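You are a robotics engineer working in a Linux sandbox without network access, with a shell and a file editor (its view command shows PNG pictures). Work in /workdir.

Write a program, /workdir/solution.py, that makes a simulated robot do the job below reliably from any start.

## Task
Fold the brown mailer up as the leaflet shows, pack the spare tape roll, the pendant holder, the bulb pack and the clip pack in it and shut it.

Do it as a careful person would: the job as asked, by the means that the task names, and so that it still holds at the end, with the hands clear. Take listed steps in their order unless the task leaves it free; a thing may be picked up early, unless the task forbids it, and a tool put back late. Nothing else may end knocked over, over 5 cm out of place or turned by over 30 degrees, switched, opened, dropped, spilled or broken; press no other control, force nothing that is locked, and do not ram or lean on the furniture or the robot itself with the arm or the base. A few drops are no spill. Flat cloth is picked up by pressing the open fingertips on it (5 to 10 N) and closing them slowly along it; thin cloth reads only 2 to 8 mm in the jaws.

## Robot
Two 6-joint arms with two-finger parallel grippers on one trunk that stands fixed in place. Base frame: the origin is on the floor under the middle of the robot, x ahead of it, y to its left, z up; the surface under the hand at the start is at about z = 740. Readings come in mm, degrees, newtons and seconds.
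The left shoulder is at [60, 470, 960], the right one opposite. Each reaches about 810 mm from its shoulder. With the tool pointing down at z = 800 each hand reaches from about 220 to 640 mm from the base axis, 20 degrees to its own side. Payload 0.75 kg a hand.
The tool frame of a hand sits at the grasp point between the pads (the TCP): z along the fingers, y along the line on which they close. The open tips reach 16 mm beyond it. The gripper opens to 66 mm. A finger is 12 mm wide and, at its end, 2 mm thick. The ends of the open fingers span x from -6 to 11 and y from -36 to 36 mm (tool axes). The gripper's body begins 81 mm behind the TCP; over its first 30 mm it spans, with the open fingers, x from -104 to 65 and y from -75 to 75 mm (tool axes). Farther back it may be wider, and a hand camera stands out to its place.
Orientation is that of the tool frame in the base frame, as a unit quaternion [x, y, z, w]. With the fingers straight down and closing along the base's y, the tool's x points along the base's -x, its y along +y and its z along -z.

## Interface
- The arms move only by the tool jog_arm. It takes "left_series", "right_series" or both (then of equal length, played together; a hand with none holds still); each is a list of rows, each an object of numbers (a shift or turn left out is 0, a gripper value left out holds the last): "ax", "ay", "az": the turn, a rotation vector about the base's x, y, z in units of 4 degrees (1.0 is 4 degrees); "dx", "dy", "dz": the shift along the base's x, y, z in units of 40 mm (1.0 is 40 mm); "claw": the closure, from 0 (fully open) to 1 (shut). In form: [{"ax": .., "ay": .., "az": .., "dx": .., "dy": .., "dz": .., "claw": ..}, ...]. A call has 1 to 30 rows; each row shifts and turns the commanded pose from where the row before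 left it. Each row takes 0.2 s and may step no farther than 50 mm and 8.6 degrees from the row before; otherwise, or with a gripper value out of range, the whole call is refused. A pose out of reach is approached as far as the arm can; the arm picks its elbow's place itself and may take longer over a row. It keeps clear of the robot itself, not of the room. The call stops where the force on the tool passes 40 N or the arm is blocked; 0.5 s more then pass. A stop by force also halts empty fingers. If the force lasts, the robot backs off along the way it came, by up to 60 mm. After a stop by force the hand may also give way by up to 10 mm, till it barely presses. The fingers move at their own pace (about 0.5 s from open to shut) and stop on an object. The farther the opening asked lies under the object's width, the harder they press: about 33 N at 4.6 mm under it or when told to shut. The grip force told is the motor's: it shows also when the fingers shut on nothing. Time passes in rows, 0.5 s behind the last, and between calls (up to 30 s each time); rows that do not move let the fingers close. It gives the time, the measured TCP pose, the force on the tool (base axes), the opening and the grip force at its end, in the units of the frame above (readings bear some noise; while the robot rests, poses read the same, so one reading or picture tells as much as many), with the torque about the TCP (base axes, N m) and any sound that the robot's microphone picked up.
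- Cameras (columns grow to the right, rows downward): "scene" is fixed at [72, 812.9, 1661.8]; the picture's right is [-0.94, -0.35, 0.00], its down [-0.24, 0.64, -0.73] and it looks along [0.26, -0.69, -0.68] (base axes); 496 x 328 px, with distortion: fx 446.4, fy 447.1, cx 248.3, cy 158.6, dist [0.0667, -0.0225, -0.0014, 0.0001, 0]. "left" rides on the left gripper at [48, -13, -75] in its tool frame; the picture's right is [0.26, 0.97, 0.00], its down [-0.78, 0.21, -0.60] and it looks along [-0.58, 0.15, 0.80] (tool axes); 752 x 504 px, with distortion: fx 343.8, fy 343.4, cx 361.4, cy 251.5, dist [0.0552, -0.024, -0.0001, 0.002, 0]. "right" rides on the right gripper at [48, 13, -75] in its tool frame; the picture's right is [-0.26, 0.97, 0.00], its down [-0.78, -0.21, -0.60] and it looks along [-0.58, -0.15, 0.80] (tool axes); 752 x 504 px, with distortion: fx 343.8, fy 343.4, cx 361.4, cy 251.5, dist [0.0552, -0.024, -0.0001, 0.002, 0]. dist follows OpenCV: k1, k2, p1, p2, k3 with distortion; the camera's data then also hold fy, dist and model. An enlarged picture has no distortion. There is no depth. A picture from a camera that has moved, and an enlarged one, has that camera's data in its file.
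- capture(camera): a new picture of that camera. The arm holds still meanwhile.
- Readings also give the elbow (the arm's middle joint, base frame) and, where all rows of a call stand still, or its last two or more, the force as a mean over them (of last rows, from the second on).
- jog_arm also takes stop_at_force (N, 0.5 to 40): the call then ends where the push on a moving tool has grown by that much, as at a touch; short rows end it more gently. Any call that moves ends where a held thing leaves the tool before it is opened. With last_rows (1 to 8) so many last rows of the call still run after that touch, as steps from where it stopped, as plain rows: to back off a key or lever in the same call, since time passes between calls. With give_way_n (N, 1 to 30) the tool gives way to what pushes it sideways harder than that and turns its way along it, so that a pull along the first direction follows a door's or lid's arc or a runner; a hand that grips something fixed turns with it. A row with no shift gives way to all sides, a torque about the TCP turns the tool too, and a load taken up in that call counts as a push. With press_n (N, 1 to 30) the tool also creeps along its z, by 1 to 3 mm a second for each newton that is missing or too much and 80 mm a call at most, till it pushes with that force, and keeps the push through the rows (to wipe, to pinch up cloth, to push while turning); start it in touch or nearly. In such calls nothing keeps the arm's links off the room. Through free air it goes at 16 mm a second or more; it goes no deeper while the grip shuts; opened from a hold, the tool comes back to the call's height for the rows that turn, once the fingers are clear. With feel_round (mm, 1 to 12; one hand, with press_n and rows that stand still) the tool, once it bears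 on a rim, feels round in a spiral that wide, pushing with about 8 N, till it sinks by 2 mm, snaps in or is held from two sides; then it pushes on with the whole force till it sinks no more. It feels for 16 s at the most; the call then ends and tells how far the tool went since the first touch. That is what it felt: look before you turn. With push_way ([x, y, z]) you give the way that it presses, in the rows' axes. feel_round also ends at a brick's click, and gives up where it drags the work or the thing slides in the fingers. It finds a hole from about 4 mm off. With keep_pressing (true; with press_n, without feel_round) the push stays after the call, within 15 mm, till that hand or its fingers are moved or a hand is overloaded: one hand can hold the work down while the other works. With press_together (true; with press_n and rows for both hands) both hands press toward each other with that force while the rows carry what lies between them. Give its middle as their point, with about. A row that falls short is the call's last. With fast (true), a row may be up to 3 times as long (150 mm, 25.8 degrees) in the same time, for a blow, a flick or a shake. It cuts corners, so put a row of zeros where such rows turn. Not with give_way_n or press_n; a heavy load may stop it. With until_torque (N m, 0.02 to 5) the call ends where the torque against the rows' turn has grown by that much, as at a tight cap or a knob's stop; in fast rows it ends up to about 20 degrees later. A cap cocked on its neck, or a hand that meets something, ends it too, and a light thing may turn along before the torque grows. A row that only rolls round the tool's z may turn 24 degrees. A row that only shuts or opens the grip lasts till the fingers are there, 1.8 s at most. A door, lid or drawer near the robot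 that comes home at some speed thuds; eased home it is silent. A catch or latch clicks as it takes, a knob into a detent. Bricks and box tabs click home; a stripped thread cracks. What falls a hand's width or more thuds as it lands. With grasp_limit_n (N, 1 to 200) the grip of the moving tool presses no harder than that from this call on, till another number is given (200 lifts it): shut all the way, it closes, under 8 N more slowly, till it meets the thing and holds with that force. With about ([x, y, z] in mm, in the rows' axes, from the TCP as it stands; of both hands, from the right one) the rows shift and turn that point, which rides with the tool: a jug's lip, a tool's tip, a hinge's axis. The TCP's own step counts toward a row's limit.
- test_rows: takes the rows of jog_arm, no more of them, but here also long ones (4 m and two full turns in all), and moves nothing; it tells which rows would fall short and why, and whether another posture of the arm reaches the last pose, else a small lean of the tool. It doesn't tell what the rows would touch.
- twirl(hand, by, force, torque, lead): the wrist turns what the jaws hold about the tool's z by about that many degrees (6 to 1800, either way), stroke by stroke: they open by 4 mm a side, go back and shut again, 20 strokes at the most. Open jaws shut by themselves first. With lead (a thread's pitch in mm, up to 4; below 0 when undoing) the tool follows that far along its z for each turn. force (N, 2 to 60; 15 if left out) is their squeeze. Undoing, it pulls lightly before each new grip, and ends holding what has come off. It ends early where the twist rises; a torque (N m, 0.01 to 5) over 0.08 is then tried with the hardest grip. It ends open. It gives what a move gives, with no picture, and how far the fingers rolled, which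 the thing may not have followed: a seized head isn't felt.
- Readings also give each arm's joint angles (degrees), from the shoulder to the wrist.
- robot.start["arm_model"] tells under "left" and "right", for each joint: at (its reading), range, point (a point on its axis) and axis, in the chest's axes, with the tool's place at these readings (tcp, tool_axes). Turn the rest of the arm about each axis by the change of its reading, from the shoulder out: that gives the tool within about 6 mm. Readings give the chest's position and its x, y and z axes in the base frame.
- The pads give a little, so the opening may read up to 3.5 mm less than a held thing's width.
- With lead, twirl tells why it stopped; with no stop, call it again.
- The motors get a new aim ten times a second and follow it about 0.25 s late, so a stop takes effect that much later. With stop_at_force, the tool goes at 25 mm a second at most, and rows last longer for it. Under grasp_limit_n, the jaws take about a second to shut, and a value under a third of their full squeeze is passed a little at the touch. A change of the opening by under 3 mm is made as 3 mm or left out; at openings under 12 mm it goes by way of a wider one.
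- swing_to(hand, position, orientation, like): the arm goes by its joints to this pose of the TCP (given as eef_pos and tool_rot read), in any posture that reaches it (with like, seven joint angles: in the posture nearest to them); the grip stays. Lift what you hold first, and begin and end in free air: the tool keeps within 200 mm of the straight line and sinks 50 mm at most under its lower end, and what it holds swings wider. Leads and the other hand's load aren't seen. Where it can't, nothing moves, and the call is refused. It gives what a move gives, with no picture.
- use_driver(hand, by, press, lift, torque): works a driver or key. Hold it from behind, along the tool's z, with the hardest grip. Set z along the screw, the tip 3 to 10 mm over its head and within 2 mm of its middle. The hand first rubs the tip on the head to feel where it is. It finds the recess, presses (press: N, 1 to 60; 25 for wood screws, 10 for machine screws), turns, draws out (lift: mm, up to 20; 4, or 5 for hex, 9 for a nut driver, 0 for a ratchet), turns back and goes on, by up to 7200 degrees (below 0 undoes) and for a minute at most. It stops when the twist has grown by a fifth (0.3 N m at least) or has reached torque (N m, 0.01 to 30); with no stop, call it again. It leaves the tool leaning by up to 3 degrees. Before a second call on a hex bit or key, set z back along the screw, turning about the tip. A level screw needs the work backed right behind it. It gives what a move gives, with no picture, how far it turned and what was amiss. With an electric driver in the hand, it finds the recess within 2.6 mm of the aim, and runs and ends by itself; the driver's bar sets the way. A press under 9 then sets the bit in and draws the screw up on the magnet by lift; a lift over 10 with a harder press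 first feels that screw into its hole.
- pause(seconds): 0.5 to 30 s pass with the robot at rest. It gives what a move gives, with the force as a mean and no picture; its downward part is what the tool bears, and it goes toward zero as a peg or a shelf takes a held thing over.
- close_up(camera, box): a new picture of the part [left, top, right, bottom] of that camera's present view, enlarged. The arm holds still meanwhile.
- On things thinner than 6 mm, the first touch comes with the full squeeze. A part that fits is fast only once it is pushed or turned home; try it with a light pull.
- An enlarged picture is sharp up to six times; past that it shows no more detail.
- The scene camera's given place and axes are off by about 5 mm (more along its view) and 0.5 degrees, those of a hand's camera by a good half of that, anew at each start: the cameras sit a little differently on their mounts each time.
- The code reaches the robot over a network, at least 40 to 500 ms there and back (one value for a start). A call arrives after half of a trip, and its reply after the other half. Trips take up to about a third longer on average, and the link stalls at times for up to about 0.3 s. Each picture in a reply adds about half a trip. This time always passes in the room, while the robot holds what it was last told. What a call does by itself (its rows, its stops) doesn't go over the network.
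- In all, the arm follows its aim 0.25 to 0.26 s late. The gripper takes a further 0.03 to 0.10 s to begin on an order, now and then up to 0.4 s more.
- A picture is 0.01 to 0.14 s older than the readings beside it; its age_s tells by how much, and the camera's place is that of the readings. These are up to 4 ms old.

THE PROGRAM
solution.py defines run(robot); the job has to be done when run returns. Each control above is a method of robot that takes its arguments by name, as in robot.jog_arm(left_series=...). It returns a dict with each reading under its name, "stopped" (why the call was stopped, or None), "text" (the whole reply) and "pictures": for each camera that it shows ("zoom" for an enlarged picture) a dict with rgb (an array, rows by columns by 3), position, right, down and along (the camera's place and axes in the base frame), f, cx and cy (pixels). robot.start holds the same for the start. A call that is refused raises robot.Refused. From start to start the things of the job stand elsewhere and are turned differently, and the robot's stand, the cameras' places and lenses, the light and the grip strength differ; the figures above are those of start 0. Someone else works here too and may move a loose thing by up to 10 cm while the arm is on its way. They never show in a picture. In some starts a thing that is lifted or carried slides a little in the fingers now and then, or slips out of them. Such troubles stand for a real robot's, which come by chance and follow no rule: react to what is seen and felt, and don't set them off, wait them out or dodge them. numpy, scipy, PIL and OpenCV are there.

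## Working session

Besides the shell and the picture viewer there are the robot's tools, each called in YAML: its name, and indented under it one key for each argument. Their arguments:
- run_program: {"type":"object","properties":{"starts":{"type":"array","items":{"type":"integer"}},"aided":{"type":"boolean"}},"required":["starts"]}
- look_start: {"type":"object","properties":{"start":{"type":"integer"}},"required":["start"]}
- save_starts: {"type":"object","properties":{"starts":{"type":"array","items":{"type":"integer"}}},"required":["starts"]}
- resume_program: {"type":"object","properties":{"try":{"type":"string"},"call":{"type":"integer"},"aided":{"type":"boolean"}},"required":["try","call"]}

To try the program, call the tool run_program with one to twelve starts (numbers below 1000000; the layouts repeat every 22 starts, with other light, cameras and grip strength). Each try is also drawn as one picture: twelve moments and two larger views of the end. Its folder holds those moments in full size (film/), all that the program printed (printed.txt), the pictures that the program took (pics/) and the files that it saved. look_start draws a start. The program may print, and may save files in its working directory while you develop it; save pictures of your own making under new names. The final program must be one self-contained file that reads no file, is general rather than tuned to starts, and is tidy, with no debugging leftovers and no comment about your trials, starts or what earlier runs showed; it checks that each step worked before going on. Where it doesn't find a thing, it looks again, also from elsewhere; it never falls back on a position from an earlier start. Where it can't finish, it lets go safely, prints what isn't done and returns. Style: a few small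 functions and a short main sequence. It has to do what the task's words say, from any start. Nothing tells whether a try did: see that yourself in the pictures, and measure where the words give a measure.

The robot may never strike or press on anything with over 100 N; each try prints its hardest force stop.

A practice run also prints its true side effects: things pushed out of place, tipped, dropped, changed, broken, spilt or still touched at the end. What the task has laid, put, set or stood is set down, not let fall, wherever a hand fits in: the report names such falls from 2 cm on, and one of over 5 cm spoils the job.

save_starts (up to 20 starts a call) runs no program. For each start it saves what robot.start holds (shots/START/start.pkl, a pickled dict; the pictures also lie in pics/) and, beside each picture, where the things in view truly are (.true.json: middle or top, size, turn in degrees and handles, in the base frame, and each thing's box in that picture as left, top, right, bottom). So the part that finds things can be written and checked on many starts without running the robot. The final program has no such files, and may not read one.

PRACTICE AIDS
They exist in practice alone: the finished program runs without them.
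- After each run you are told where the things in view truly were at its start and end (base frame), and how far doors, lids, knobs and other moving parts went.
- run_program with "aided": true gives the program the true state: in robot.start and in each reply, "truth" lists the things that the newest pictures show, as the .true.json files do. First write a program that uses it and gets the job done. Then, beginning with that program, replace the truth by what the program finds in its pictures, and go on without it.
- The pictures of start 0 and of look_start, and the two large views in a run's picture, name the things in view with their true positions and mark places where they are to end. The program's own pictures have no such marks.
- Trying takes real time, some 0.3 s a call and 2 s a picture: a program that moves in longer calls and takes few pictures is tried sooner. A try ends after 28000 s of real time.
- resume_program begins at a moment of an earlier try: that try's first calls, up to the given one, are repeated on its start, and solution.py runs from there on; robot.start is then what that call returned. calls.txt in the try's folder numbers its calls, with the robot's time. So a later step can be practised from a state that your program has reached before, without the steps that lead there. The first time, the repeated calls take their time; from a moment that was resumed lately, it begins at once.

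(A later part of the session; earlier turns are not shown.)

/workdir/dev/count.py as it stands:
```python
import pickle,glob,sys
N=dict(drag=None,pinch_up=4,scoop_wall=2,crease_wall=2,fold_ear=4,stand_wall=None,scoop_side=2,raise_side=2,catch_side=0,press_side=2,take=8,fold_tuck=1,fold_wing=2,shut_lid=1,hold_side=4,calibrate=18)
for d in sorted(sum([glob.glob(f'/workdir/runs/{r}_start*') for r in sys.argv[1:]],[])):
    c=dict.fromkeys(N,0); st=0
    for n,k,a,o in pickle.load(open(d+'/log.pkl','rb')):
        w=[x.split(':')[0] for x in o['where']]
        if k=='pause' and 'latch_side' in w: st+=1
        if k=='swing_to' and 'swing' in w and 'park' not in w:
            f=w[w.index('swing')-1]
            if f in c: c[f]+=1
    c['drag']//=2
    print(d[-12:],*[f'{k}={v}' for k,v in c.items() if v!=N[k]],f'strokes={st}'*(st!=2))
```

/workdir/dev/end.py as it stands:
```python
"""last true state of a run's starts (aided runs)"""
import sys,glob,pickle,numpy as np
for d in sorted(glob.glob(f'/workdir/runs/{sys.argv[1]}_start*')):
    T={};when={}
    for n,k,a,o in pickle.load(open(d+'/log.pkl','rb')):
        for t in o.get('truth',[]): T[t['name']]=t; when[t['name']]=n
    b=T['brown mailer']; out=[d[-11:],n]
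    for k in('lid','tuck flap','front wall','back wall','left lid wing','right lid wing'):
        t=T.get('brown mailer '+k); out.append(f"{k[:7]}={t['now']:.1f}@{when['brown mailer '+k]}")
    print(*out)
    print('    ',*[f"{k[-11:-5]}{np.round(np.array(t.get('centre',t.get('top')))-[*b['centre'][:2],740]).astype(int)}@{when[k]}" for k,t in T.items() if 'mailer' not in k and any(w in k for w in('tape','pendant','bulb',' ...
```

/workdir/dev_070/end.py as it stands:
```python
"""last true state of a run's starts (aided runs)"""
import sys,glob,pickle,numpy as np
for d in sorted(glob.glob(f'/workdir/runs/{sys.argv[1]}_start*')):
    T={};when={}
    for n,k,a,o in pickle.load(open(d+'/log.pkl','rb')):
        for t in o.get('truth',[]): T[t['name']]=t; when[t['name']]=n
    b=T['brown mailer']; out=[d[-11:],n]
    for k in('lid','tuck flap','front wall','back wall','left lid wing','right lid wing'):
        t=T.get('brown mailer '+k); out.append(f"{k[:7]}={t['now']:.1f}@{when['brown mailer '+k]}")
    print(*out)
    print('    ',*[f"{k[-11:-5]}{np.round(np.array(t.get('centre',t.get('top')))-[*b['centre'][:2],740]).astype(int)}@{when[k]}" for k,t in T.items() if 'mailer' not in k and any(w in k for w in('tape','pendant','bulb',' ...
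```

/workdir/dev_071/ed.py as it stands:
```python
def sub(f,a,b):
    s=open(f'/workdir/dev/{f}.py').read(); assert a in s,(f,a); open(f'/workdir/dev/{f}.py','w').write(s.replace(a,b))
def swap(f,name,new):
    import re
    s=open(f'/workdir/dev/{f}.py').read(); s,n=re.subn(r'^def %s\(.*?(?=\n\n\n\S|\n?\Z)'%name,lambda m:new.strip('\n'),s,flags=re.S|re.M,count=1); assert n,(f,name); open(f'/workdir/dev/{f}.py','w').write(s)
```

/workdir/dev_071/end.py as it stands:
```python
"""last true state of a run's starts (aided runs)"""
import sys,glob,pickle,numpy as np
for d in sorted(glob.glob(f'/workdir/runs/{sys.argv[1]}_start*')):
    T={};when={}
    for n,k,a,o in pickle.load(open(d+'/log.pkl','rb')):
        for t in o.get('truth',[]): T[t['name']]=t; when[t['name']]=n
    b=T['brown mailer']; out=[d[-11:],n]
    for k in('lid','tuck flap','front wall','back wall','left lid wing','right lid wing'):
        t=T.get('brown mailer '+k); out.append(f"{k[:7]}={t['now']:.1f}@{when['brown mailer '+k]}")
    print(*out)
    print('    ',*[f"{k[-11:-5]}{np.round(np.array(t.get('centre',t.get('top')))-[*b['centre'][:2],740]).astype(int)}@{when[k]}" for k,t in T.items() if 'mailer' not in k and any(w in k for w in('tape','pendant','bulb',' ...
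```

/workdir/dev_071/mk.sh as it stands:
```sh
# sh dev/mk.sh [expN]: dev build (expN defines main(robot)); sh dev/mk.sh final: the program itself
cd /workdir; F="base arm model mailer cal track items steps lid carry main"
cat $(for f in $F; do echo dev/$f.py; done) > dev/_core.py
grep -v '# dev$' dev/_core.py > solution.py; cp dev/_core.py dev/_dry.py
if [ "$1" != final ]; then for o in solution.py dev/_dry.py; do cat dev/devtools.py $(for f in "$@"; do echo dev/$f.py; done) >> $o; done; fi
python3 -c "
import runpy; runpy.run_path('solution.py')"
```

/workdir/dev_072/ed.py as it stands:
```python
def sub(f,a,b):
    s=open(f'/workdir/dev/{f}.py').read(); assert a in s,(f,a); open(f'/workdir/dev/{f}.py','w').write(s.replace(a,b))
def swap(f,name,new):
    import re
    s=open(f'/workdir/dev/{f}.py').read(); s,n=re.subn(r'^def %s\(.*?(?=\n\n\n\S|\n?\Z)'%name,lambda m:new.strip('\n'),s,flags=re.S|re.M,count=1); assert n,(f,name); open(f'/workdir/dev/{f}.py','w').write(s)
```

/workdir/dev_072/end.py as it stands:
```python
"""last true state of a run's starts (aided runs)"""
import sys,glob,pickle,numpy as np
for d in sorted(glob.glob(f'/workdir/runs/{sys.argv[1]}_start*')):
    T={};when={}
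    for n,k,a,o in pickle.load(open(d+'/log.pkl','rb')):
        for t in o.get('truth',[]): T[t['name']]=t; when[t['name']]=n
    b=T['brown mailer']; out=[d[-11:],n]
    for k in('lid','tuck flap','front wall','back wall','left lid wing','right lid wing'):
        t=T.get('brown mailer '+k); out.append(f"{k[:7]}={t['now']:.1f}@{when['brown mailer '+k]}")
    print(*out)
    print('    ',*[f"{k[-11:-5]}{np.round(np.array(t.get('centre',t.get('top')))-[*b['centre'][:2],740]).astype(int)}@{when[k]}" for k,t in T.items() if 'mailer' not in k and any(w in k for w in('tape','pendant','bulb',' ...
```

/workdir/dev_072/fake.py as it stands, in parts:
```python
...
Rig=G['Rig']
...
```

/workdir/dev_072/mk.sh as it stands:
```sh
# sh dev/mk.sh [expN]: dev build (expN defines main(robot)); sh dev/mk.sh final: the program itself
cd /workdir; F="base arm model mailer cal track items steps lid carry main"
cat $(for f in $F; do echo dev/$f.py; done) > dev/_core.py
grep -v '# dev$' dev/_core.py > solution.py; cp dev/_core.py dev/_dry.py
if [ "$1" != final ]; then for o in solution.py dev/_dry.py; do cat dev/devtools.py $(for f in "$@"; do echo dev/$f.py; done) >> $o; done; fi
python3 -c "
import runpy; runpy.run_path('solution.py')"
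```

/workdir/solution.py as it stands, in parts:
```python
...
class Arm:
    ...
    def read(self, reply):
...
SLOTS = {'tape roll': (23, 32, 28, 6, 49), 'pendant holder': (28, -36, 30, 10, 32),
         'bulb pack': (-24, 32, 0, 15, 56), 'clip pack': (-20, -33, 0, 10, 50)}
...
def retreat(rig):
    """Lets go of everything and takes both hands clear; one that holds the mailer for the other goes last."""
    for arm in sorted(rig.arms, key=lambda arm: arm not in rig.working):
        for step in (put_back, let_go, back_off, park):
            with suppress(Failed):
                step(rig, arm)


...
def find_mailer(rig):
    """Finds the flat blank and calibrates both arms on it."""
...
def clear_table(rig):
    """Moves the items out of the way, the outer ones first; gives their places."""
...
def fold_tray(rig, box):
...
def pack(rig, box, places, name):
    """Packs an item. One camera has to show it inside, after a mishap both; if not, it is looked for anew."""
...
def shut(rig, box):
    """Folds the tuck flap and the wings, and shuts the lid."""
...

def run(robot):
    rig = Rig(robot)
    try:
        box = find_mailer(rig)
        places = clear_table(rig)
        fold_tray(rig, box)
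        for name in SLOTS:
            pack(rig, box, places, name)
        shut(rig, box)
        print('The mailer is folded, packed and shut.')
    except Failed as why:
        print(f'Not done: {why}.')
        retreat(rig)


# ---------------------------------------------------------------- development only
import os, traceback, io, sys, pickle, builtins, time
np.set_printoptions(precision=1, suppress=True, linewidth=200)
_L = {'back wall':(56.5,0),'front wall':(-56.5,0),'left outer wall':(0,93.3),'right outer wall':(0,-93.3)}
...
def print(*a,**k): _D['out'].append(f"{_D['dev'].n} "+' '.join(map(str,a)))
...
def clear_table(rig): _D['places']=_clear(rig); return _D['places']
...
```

run_program:
  starts: [131,112,123,118,126]
  aided: true

```text
start 131: the program ran to its end; ended at 1494 s after 946 calls; force stops 0; side effects: none; picture: runs/073_start131/film.png
truly, at the start (base frame, mm): brown mailer middle [332.0, 23.0, 741.0], turned -88.0 degrees; spare tape roll middle [372.0, 321.0, 748.0], turned 73.0 degrees; brown mailer inside top [336.0, 23.0, 743.0], turned -88.0 degrees; pendant holder middle [460.0, 289.0, 756.0], turned -75.0 degrees; bulb pack middle [328.0, -321.0, 755.0], turned -71.0 degrees; clip pack middle [422.0, -297.0, 751.0], turned -90.0 degrees; brown mailer right outer wall middle [336.0, -100.0, 741.0], turned to -0.0 degrees (shut 90.0, open 0.0); brown mailer right wall top middle [337.0, -132.0, 741.0], turned to 0.0 degrees (shut 90.0, open 0.0); brown mailer right inner wall middle [338.0, -164.0, 741.0], turned to 0.0 degrees (shut 90.0, open 0.0); brown mailer left inner wall middle [326.0, 209.0, 741.0], turned to 0.0 degrees (shut 90.0, open 0.0); brown mailer left wall top middle [327.0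, 178.0, 741.0], turned to 0.0 degrees (shut 90.0, open 0.0); brown mailer right back ear middle [420.0, -89.0, 741.0], turned to 0.0 degrees (shut 90.0, open 0.0); brown mailer right front ear middle [252.0, -95.0, 741.0], turned to -0.0 degrees (shut 90.0, open 0.0); brown mailer left outer wall middle [328.0, 145.0, 741.0], turned to -0.0 degrees (shut 90.0, open 0.0); brown mailer left back ear middle [413.0, 140.0, 741.0], turned to 0.0 degrees (shut 90.0, open 0.0); brown mailer left front ear middle [244.0, 135.0, 741.0], turned to -0.0 degrees (shut 90.0, open 0.0)
truly, at the end (base frame, mm): brown mailer right wall top middle [384.0, -98.0, 799.0], turned to 92.2 degrees (shut 90.0, open 0.0); brown mailer left wall top middle [378.0, 82.0, 800.0], turned to 88.9 degrees (shut 90.0, open 0.0); brown mailer right outer wall middle [384.0, -101.0, 771.0], turned to 89.5 degrees (shut 90.0, open 0.0); brown mailer left outer wall middle [378.0, 86.0, 771.0], turned to 89.5 degrees (shut 90.0, open 0.0); brown mailer right inner wall middle [384.0, -94.0, 771.0], turned to 87.1 degrees (shut 90.0, open 0.0); brown mailer left lid wing middle [379.0, 72.0, 776.0], turned to 96.0 degrees (shut 90.0, open 0.0)
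truly, parts that move: brown mailer right outer wall turns from 90 (shut) to 0 (open) degrees: -0 at the start, -2.9 to 90.4 on the way, 89.5 at the end; brown mailer right wall top turns from 90 (shut) to 0 (open) degrees: 0 at the start, -4.5 to 98.3 on the way, 92.2 at the end; brown mailer right inner wall turns from 90 (shut) to 0 (open) degrees: 0 at the start, 0 to 109.3 on the way, 87.1 at the end; brown mailer left inner wall turns from 90 (shut) to 0 (open) degrees: 0 at the start, 0 to 109.3 on the way, 90.4 at the end; brown mailer left wall top turns from 90 (shut) to 0 (open) degrees: 0 at the start, 0 to 98.9 on the way, 88.9 at the end; brown mailer right back ear turns from 90 (shut) to 0 (open) degrees: 0 at the start, -45.1 to 154.6 on the way, 89.5 at the end; brown mailer right front ear turns from 90 (shut) to 0 (open) degrees: -0 at the start, -65.5 to 172 on the way, 89.5 at the end; brown mailer left outer wall turns from 90 (shut) to 0 (open) degrees: -0 at the start, -2.2 to 90.5 on the way, 89.5 at the end
946 The mailer is folded, packed and shut.

start 112: the program ran to its end; ended at 1901 s after 1012 calls; force stops 0; side effects: none; picture: runs/073_start112/film.png
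truly, at the start (base frame, mm): brown mailer middle [385.0, -14.0, 741.0], turned -120.0 degrees; spare tape roll middle [342.0, 218.0, 748.0], turned 58.0 degrees; brown mailer inside top [389.0, -16.0, 743.0], turned -120.0 degrees; pendant holder middle [467.0, 252.0, 756.0], turned -96.0 degrees; bulb pack middle [346.0, -307.0, 755.0], turned -50.0 degrees; clip pack middle [467.0, -321.0, 751.0], turned -92.0 degrees; brown mailer left front ear middle [370.0, 128.0, 741.0], turned to -0.0 degrees (shut 90.0, open 0.0); brown mailer front wall middle [312.0, 29.0, 741.0], turned to 0.0 degrees (shut 90.0, open 0.0); brown mailer left outer wall middle [447.0, 92.0, 741.0], turned to -0.0 degrees (shut 90.0, open 0.0); brown mailer left wall top middle [463.0, 120.0, 741.0], turned to 0.0 degrees (shut 90.0, open 0.0); brown mailer right back ear middle [400.0, -155.0, 741.0], turned to 0.0 degrees (shut 90.0, open 0.0); brown mailer right inner wall middle [292.0, -175.0, 741.0], turned to 0.0 degrees (shut 90.0, open 0.0); brown mailer right wall top middle [308.0, -148.0, 741.0], turned to 0.0 degrees (shut 90.0, open 0.0); brown mailer left inner wall middle [479.0, 148.0, 741.0], turned to 0.0 degrees (shut 90.0, open 0.0); brown mailer right outer wall middle [324.0, -120.0, 741.0], turned to -0.0 degrees (shut 90.0, open 0.0); brown mailer right lid wing middle [481.0, -189.0, 741.0], turned to 0.0 degrees (shut 90.0, open 0.0)
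truly, at the end (base frame, mm): brown mailer right wall top middle [381.0, -90.0, 799.0], turned to 91.7 degrees (shut 90.0, open 0.0); brown mailer left wall top middle [373.0, 90.0, 800.0], turned to 87.7 degrees (shut 90.0, open 0.0); brown mailer right outer wall middle [381.0, -93.0, 771.0], turned to 89.5 degrees (shut 90.0, open 0.0); brown mailer right inner wall middle [381.0, -86.0, 771.0], turned to 87.6 degrees (shut 90.0, open 0.0); brown mailer left outer wall middle [373.0, 94.0, 771.0], turned to 89.5 degrees (shut 90.0, open 0.0); brown mailer right lid wing middle [381.0, -79.0, 776.0], turned to 97.4 degrees (shut 90.0, open 0.0); brown mailer left lid wing middle [374.0, 79.0, 776.0], turned to 98.1 degrees (shut 90.0, open 0.0)
truly, parts that move: brown mailer left front ear turns from 90 (shut) to 0 (open) degrees: -0 at the start, -75.8 to 168.5 on the way, 89.6 at the end; brown mailer front wall turns from 90 (shut) to 0 (open) degrees: 0 at the start, 0 to 161.8 on the way, 89.3 at the end; brown mailer left outer wall turns from 90 (shut) to 0 (open) degrees: -0 at the start, -0.6 to 90.4 on the way, 89.5 at the end; brown mailer left wall top turns from 90 (shut) to 0 (open) degrees: 0 at the start, 0 to 98.3 on the way, 87.7 at the end; brown mailer right back ear turns from 90 (shut) to 0 (open) degrees: 0 at the start, -45.2 to 159.5 on the way, 89.5 at the end; brown mailer right inner wall turns from 90 (shut) to 0 (open) degrees: 0 at the start, 0 to 109.4 on the way, 87.6 at the end; brown mailer right wall top turns from 90 (shut) to 0 (open) degrees: 0 at the start, -4.2 to 98.8 on the way, 91.7 at the end; brown mailer left inner wall turns from 90 (shut) to 0 (open) degrees: 0 at the start, 0 to 109 on the way, 91.6 at the end
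1012 The mailer is folded, packed and shut.

start 123: the program ran to its end; ended at 1649 s after 890 calls; force stops 0; side effects: none; picture: runs/073_start123/film.png
truly, at the start (base frame, mm): brown mailer middle [342.0, -2.0, 741.0], turned -79.0 degrees; spare tape roll middle [335.0, 346.0, 748.0], turned 62.0 degrees; brown mailer inside top [346.0, -1.0, 743.0], turned -79.0 degrees; pendant holder middle [542.0, 233.0, 756.0], turned -69.0 degrees; bulb pack middle [413.0, -310.0, 755.0], turned -80.0 degrees; clip pack middle [509.0, -315.0, 751.0], turned -84.0 degrees; brown mailer left back ear middle [403.0, 127.0, 741.0], turned to 0.0 degrees (shut 90.0, open 0.0); brown mailer left wall top middle [313.0, 150.0, 741.0], turned to 0.0 degrees (shut 90.0, open 0.0); brown mailer right inner wall middle [378.0, -185.0, 741.0], turned to 0.0 degrees (shut 90.0, open 0.0); brown mailer left outer wall middle [319.0, 118.0, 741.0], turned to -0.0 degrees (shut 90.0, open 0.0); brown mailer left inner wall middle [307.0, 181.0, 741.0], turned to 0.0 degrees (shut 90.0, open 0.0); brown mailer right wall top middle [372.0, -154.0, 741.0], turned to 0.0 degrees (shut 90.0, open 0.0); brown mailer left lid wing middle [490.0, 132.0, 741.0], turned to 0.0 degrees (shut 90.0, open 0.0); brown mailer right outer wall middle [366.0, -122.0, 741.0], turned to -0.0 degrees (shut 90.0, open 0.0); brown mailer right back ear middle [447.0, -98.0, 741.0], turned to 0.0 degrees (shut 90.0, open 0.0); brown mailer back wall middle [427.0, 14.0, 741.0], turned to -0.0 degrees (shut 90.0, open 0.0)
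truly, at the end (base frame, mm): brown mailer right wall top middle [386.0, -97.0, 799.0], turned to 92.5 degrees (shut 90.0, open 0.0); brown mailer left wall top middle [375.0, 83.0, 800.0], turned to 89.9 degrees (shut 90.0, open 0.0); brown mailer right outer wall middle [387.0, -100.0, 771.0], turned to 89.5 degrees (shut 90.0, open 0.0); brown mailer right inner wall middle [386.0, -93.0, 771.0], turned to 86.8 degrees (shut 90.0, open 0.0); brown mailer right lid wing middle [386.0, -86.0, 776.0], turned to 97.1 degrees (shut 90.0, open 0.0); brown mailer left outer wall middle [374.0, 86.0, 771.0], turned to 89.5 degrees (shut 90.0, open 0.0); brown mailer left inner wall middle [375.0, 79.0, 771.0], turned to 89.4 degrees (shut 90.0, open 0.0); brown mailer left lid wing middle [376.0, 72.0, 776.0], turned to 97.0 degrees (shut 90.0, open 0.0)
truly, parts that move: brown mailer left back ear turns from 90 (shut) to 0 (open) degrees: 0 at the start, -78.8 to 159.8 on the way, 89.5 at the end; brown mailer left wall top turns from 90 (shut) to 0 (open) degrees: 0 at the start, 0 to 98.8 on the way, 89.9 at the end; brown mailer right inner wall turns from 90 (shut) to 0 (open) degrees: 0 at the start, 0 to 106.9 on the way, 86.8 at the end; brown mailer left outer wall turns from 90 (shut) to 0 (open) degrees: -0 at the start, -0.1 to 90.4 on the way, 89.5 at the end; brown mailer left inner wall turns from 90 (shut) to 0 (open) degrees: 0 at the start, 0 to 109.9 on the way, 89.4 at the end; brown mailer right wall top turns from 90 (shut) to 0 (open) degrees: 0 at the start, -3.9 to 98.3 on the way, 92.5 at the end; brown mailer left lid wing turns from 90 (shut) to 0 (open) degrees: 0 at the start, -1.1 to 172 on the way, 97 at the end; brown mailer right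 outer wall turns from 90 (shut) to 0 (open) degrees: -0 at the start, -3.2 to 90.4 on the way, 89.5 at the end
890 The mailer is folded, packed and shut.

start 118: the program ran to its end; ended at 1835 s after 967 calls; force stops 0; side effects: none; picture: runs/073_start118/film.png
truly, at the start (base frame, mm): brown mailer middle [358.0, -41.0, 741.0], turned -124.0 degrees; spare tape roll middle [303.0, 340.0, 748.0], turned 47.0 degrees; brown mailer inside top [361.0, -43.0, 743.0], turned -124.0 degrees; pendant holder middle [512.0, 288.0, 756.0], turned -108.0 degrees; bulb pack middle [329.0, -311.0, 755.0], turned -111.0 degrees; clip pack middle [406.0, -312.0, 751.0], turned -90.0 degrees; brown mailer right outer wall middle [290.0, -143.0, 741.0], turned to -0.0 degrees (shut 90.0, open 0.0); brown mailer right wall top middle [272.0, -170.0, 741.0], turned to 0.0 degrees (shut 90.0, open 0.0); brown mailer right back ear middle [364.0, -183.0, 741.0], turned to 0.0 degrees (shut 90.0, open 0.0); brown mailer right inner wall middle [255.0, -196.0, 741.0], turned to 0.0 degrees (shut 90.0, open 0.0); brown mailer right front ear middle [224.0, -90.0, 741.0], turned to -0.0 degrees (shut 90.0, open 0.0); brown mailer back wall middle [429.0, -89.0, 741.0], turned to -0.0 degrees (shut 90.0, open 0.0); brown mailer left front ear middle [352.0, 101.0, 741.0], turned to -0.0 degrees (shut 90.0, open 0.0); brown mailer right lid wing middle [443.0, -221.0, 741.0], turned to 0.0 degrees (shut 90.0, open 0.0); brown mailer front wall middle [287.0, 6.0, 741.0], turned to 0.0 degrees (shut 90.0, open 0.0); brown mailer lid middle [499.0, -135.0, 741.0], turned to -0.0 degrees (shut 90.0, open 0.0)
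truly, at the end (base frame, mm): brown mailer right wall top middle [380.0, -92.0, 799.0], turned to 91.7 degrees (shut 90.0, open 0.0); brown mailer left wall top middle [371.0, 89.0, 800.0], turned to 88.2 degrees (shut 90.0, open 0.0); brown mailer right outer wall middle [380.0, -95.0, 771.0], turned to 89.5 degrees (shut 90.0, open 0.0); brown mailer left outer wall middle [371.0, 92.0, 771.0], turned to 89.5 degrees (shut 90.0, open 0.0); brown mailer right inner wall middle [380.0, -88.0, 771.0], turned to 87.6 degrees (shut 90.0, open 0.0); brown mailer left lid wing middle [372.0, 78.0, 776.0], turned to 97.7 degrees (shut 90.0, open 0.0)
truly, parts that move: brown mailer right outer wall turns from 90 (shut) to 0 (open) degrees: -0 at the start, -3.4 to 90.5 on the way, 89.5 at the end; brown mailer right wall top turns from 90 (shut) to 0 (open) degrees: 0 at the start, -4.2 to 98.4 on the way, 91.7 at the end; brown mailer right back ear turns from 90 (shut) to 0 (open) degrees: 0 at the start, -78.8 to 156.5 on the way, 89.5 at the end; brown mailer right inner wall turns from 90 (shut) to 0 (open) degrees: 0 at the start, 0 to 107.6 on the way, 87.6 at the end; brown mailer right front ear turns from 90 (shut) to 0 (open) degrees: -0 at the start, -66 to 172 on the way, 89.5 at the end; brown mailer back wall turns from 90 (shut) to 0 (open) degrees: -0 at the start, -0 to 162.7 on the way, 90.9 at the end; brown mailer left front ear turns from 90 (shut) to 0 (open) degrees: -0 at the start, -77.1 to 170.6 on the way, 89.5 at the end; brown mailer right lid wing turns from 90 (shut) to 0 (open) degrees: 0 at the start, 0 to 172 on the way, 97.4 at the end
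967 The mailer is folded, packed and shut.

start 126: the program ran to its end; ended at 1780 s after 951 calls; force stops 0; side effects: none; picture: runs/073_start126/film.png
truly, at the start (base frame, mm): brown mailer middle [319.0, -15.0, 741.0], turned -98.0 degrees; spare tape roll middle [346.0, 342.0, 748.0], turned 30.0 degrees; brown mailer inside top [323.0, -15.0, 743.0], turned -98.0 degrees; pendant holder middle [573.0, 224.0, 756.0], turned -89.0 degrees; bulb pack middle [390.0, -317.0, 755.0], turned -78.0 degrees; clip pack middle [510.0, -336.0, 751.0], turned -76.0 degrees; brown mailer left outer wall middle [337.0, 107.0, 741.0], turned to -0.0 degrees (shut 90.0, open 0.0); brown mailer left wall top middle [341.0, 139.0, 741.0], turned to 0.0 degrees (shut 90.0, open 0.0); brown mailer left inner wall middle [346.0, 170.0, 741.0], turned to 0.0 degrees (shut 90.0, open 0.0); brown mailer left back ear middle [419.0, 87.0, 741.0], turned to 0.0 degrees (shut 90.0, open 0.0); brown mailer left front ear middle [252.0, 111.0, 741.0], turned to -0.0 degrees (shut 90.0, open 0.0); brown mailer back wall middle [404.0, -27.0, 741.0], turned to -0.0 degrees (shut 90.0, open 0.0); brown mailer front wall middle [235.0, -3.0, 741.0], turned to 0.0 degrees (shut 90.0, open 0.0); brown mailer left lid wing middle [502.0, 63.0, 741.0], turned to 0.0 degrees (shut 90.0, open 0.0); brown mailer right wall top middle [297.0, -168.0, 741.0], turned to 0.0 degrees (shut 90.0, open 0.0); brown mailer right inner wall middle [293.0, -200.0, 741.0], turned to 0.0 degrees (shut 90.0, open 0.0)
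truly, at the end (base frame, mm): brown mailer right wall top middle [387.0, -89.0, 799.0], turned to 92.7 degrees (shut 90.0, open 0.0); brown mailer left wall top middle [376.0, 91.0, 800.0], turned to 88.9 degrees (shut 90.0, open 0.0); brown mailer right outer wall middle [387.0, -93.0, 771.0], turned to 89.5 degrees (shut 90.0, open 0.0); brown mailer left outer wall middle [376.0, 94.0, 771.0], turned to 89.5 degrees (shut 90.0, open 0.0); brown mailer right inner wall middle [387.0, -86.0, 771.0], turned to 86.6 degrees (shut 90.0, open 0.0); brown mailer left inner wall middle [377.0, 87.0, 771.0], turned to 90.4 degrees (shut 90.0, open 0.0); brown mailer left lid wing middle [377.0, 80.0, 776.0], turned to 96.6 degrees (shut 90.0, open 0.0)
truly, parts that move: brown mailer left outer wall turns from 90 (shut) to 0 (open) degrees: -0 at the start, -0.6 to 90.4 on the way, 89.5 at the end; brown mailer left wall top turns from 90 (shut) to 0 (open) degrees: 0 at the start, 0 to 98.4 on the way, 88.9 at the end; brown mailer left inner wall turns from 90 (shut) to 0 (open) degrees: 0 at the start, 0 to 100.3 on the way, 90.4 at the end; brown mailer left back ear turns from 90 (shut) to 0 (open) degrees: 0 at the start, -78.8 to 166.1 on the way, 89.5 at the end; brown mailer left front ear turns from 90 (shut) to 0 (open) degrees: -0 at the start, -76.4 to 167.4 on the way, 89.5 at the end; brown mailer back wall turns from 90 (shut) to 0 (open) degrees: -0 at the start, -0 to 162.7 on the way, 91.3 at the end; brown mailer front wall turns from 90 (shut) to 0 (open) degrees: 0 at the start, 0 to 162 on the way, 89.2 at the end; brown mailer left lid wing turns from 90 (shut) to 0 (open) degrees: 0 at the start, 0 to 172 on the way, 96.6 at the end
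951 The mailer is folded, packed and shut.
```

```bash
cd /workdir && cp -r dev dev_073 && python3 dev/wing.py 073; python3 dev/count.py 073; python3 dev/end.py 073
```

```text
073_start112 R from-0 w105 u162 r41 lid-0 d[-1,2] max172 | L from1 w99 u162 r38 lid1 d[0,0] max172
073_start118 R from0 w107 u160 r39 lid-1 d[-0,3] max172 | L from1 w103 u161 r37 lid0 d[1,2] max172
073_start123 R from-0 w104 u162 r40 lid0 d[0,2] max172 | L from1 w98 u160 r40 lid-0 d[0,-0] max172
073_start126 R from0 w102 u161 r39 lid-0 d[-1,2] max172 | L from1 w98 u162 r38 lid0 d[0,-1] max172
073_start131 R from0 w101 u160 r40 lid1 d[-0,0] max172 | L from1 w101 u161 r40 lid0 d[-1,-1] max172
073_start112 drag=6 stand_wall=2 hold_side=6 calibrate=16 strokes=4
073_start118 drag=4 stand_wall=2 hold_side=6 calibrate=17 strokes=4
073_start123 drag=2 stand_wall=2 hold_side=5 calibrate=16 strokes=4
073_start126 drag=2 stand_wall=3 hold_side=6 calibrate=16 strokes=3
073_start131 drag=3 stand_wall=2 hold_side=6 calibrate=17 strokes=4
73_start112 1012 lid=91.3@1011 tuck fl=88.3@1011 front w=89.3@1011 back wa=91.1@1011 left li=98.1@1012 right l=97.4@1012
     e tape[23 31 11]@1009 dant h[ 29 -35  19]@1009 bulb[-21  34  18]@1012 clip[-17 -33  14]@1012
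73_start118 967 lid=91.4@966 tuck fl=88.1@966 front w=89.3@966 back wa=90.9@966 left li=97.7@967 right l=97.4@967
     e tape[23 30 11]@967 dant h[ 31 -36  19]@964 bulb[-23  34  18]@967 clip[-17 -32  14]@967
73_start123 890 lid=91.1@889 tuck fl=88.5@889 front w=89.2@889 back wa=91.2@889 left li=97.0@888 right l=97.1@890
     e tape[23 32 11]@890 dant h[ 33 -36  19]@890 bulb[-26  31  18]@890 clip[-19 -34  14]@890
73_start126 951 lid=91.1@950 tuck fl=88.5@950 front w=89.2@950 back wa=91.3@950 left li=96.6@949 right l=96.9@951
     e tape[23 31 11]@951 dant h[ 33 -34  19]@951 bulb[-26  31  18]@951 clip[-19 -35  14]@951
73_start131 946 lid=91.3@945 tuck fl=88.3@945 front w=89.3@945 back wa=91.1@945 left li=96.0@946 right l=96.1@946
     e tape[25 30 11]@946 dant h[ 30 -34  19]@946 bulb[-25  34  18]@943 clip[-17 -32  14]@943
```

```bash
cd /workdir && python3 - <<'E'
import sys; sys.path.insert(0,'dev')
from ed import *
swap('main','run','''
def run(robot):
    rig = Rig(robot)
    todo = ['folding the mailer', *(f'packing the {name}' for name in SLOTS), 'shutting the lid']
    try:
        box = find_mailer(rig)
        places = clear_table(rig)
        fold_tray(rig, box)
        todo.pop(0)
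        for name in SLOTS:
            pack(rig, box, places, name)
            todo.pop(0)
        shut(rig, box)
        print('The mailer is folded, packed and shut.')
    except Failed as why:
        retreat(rig)
        print(f'Gave up ({why}). Not done: {", ".join(todo)}.')
''')
E
sh dev/mk.sh && python3 dev/fake.py 2>&1 | head -2; sh dev/mk.sh final; tail -22 solution.py; awk 'length>120' solution.py; grep -n -i -E "truth|open\(|pickle|# dev|debug|start [0-9]|run [0-9]" solution.py; python3 -c "
import ast,re
s=open('solution.py').read(); t=ast.parse(s)
names=[n.name for n in ast.walk(t) if isinstance(n,(ast.FunctionDef,ast.ClassDef))]+[x.id for n in t.body if isinstance(n,ast.Assign) for x in ast.walk(n.targets[0]) if isinstance(x,ast.Name)]
print('unused:',[n for n in names if len(re.findall(r'\b'+n+r'\b',s))<2])
"; python3 -m pyflakes solution.py 2>&1 | head; python3 -c "import solution"; cp solution.py final_074.py
```

```text
The mailer is folded, packed and shut.
dry ok, rows 1562 sum 632097.33
    crease(right, left, 'tuck', 45, fold_tuck)
    crease(right, left, 'wingR', 90, fold_wing)
    crease(left, right, 'wingL', 90, fold_wing)
    until(rig, box, 'shutting the lid', lambda: box.angles['lid'] > 89.5, close, tries=4, lid=(-15, 93), tuck=(30, 120))


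def run(robot):
    rig = Rig(robot)
    todo = ['folding the mailer', *(f'packing the {name}' for name in SLOTS), 'shutting the lid']
    try:
        box = find_mailer(rig)
        places = clear_table(rig)
        fold_tray(rig, box)
        todo.pop(0)
        for name in SLOTS:
            pack(rig, box, places, name)
            todo.pop(0)
        shut(rig, box)
        print('The mailer is folded, packed and shut.')
    except Failed as why:
        retreat(rig)
        print(f'Gave up ({why}). Not done: {", ".join(todo)}.')
unused: ['run']
python3.13: No module named pyflakes
```

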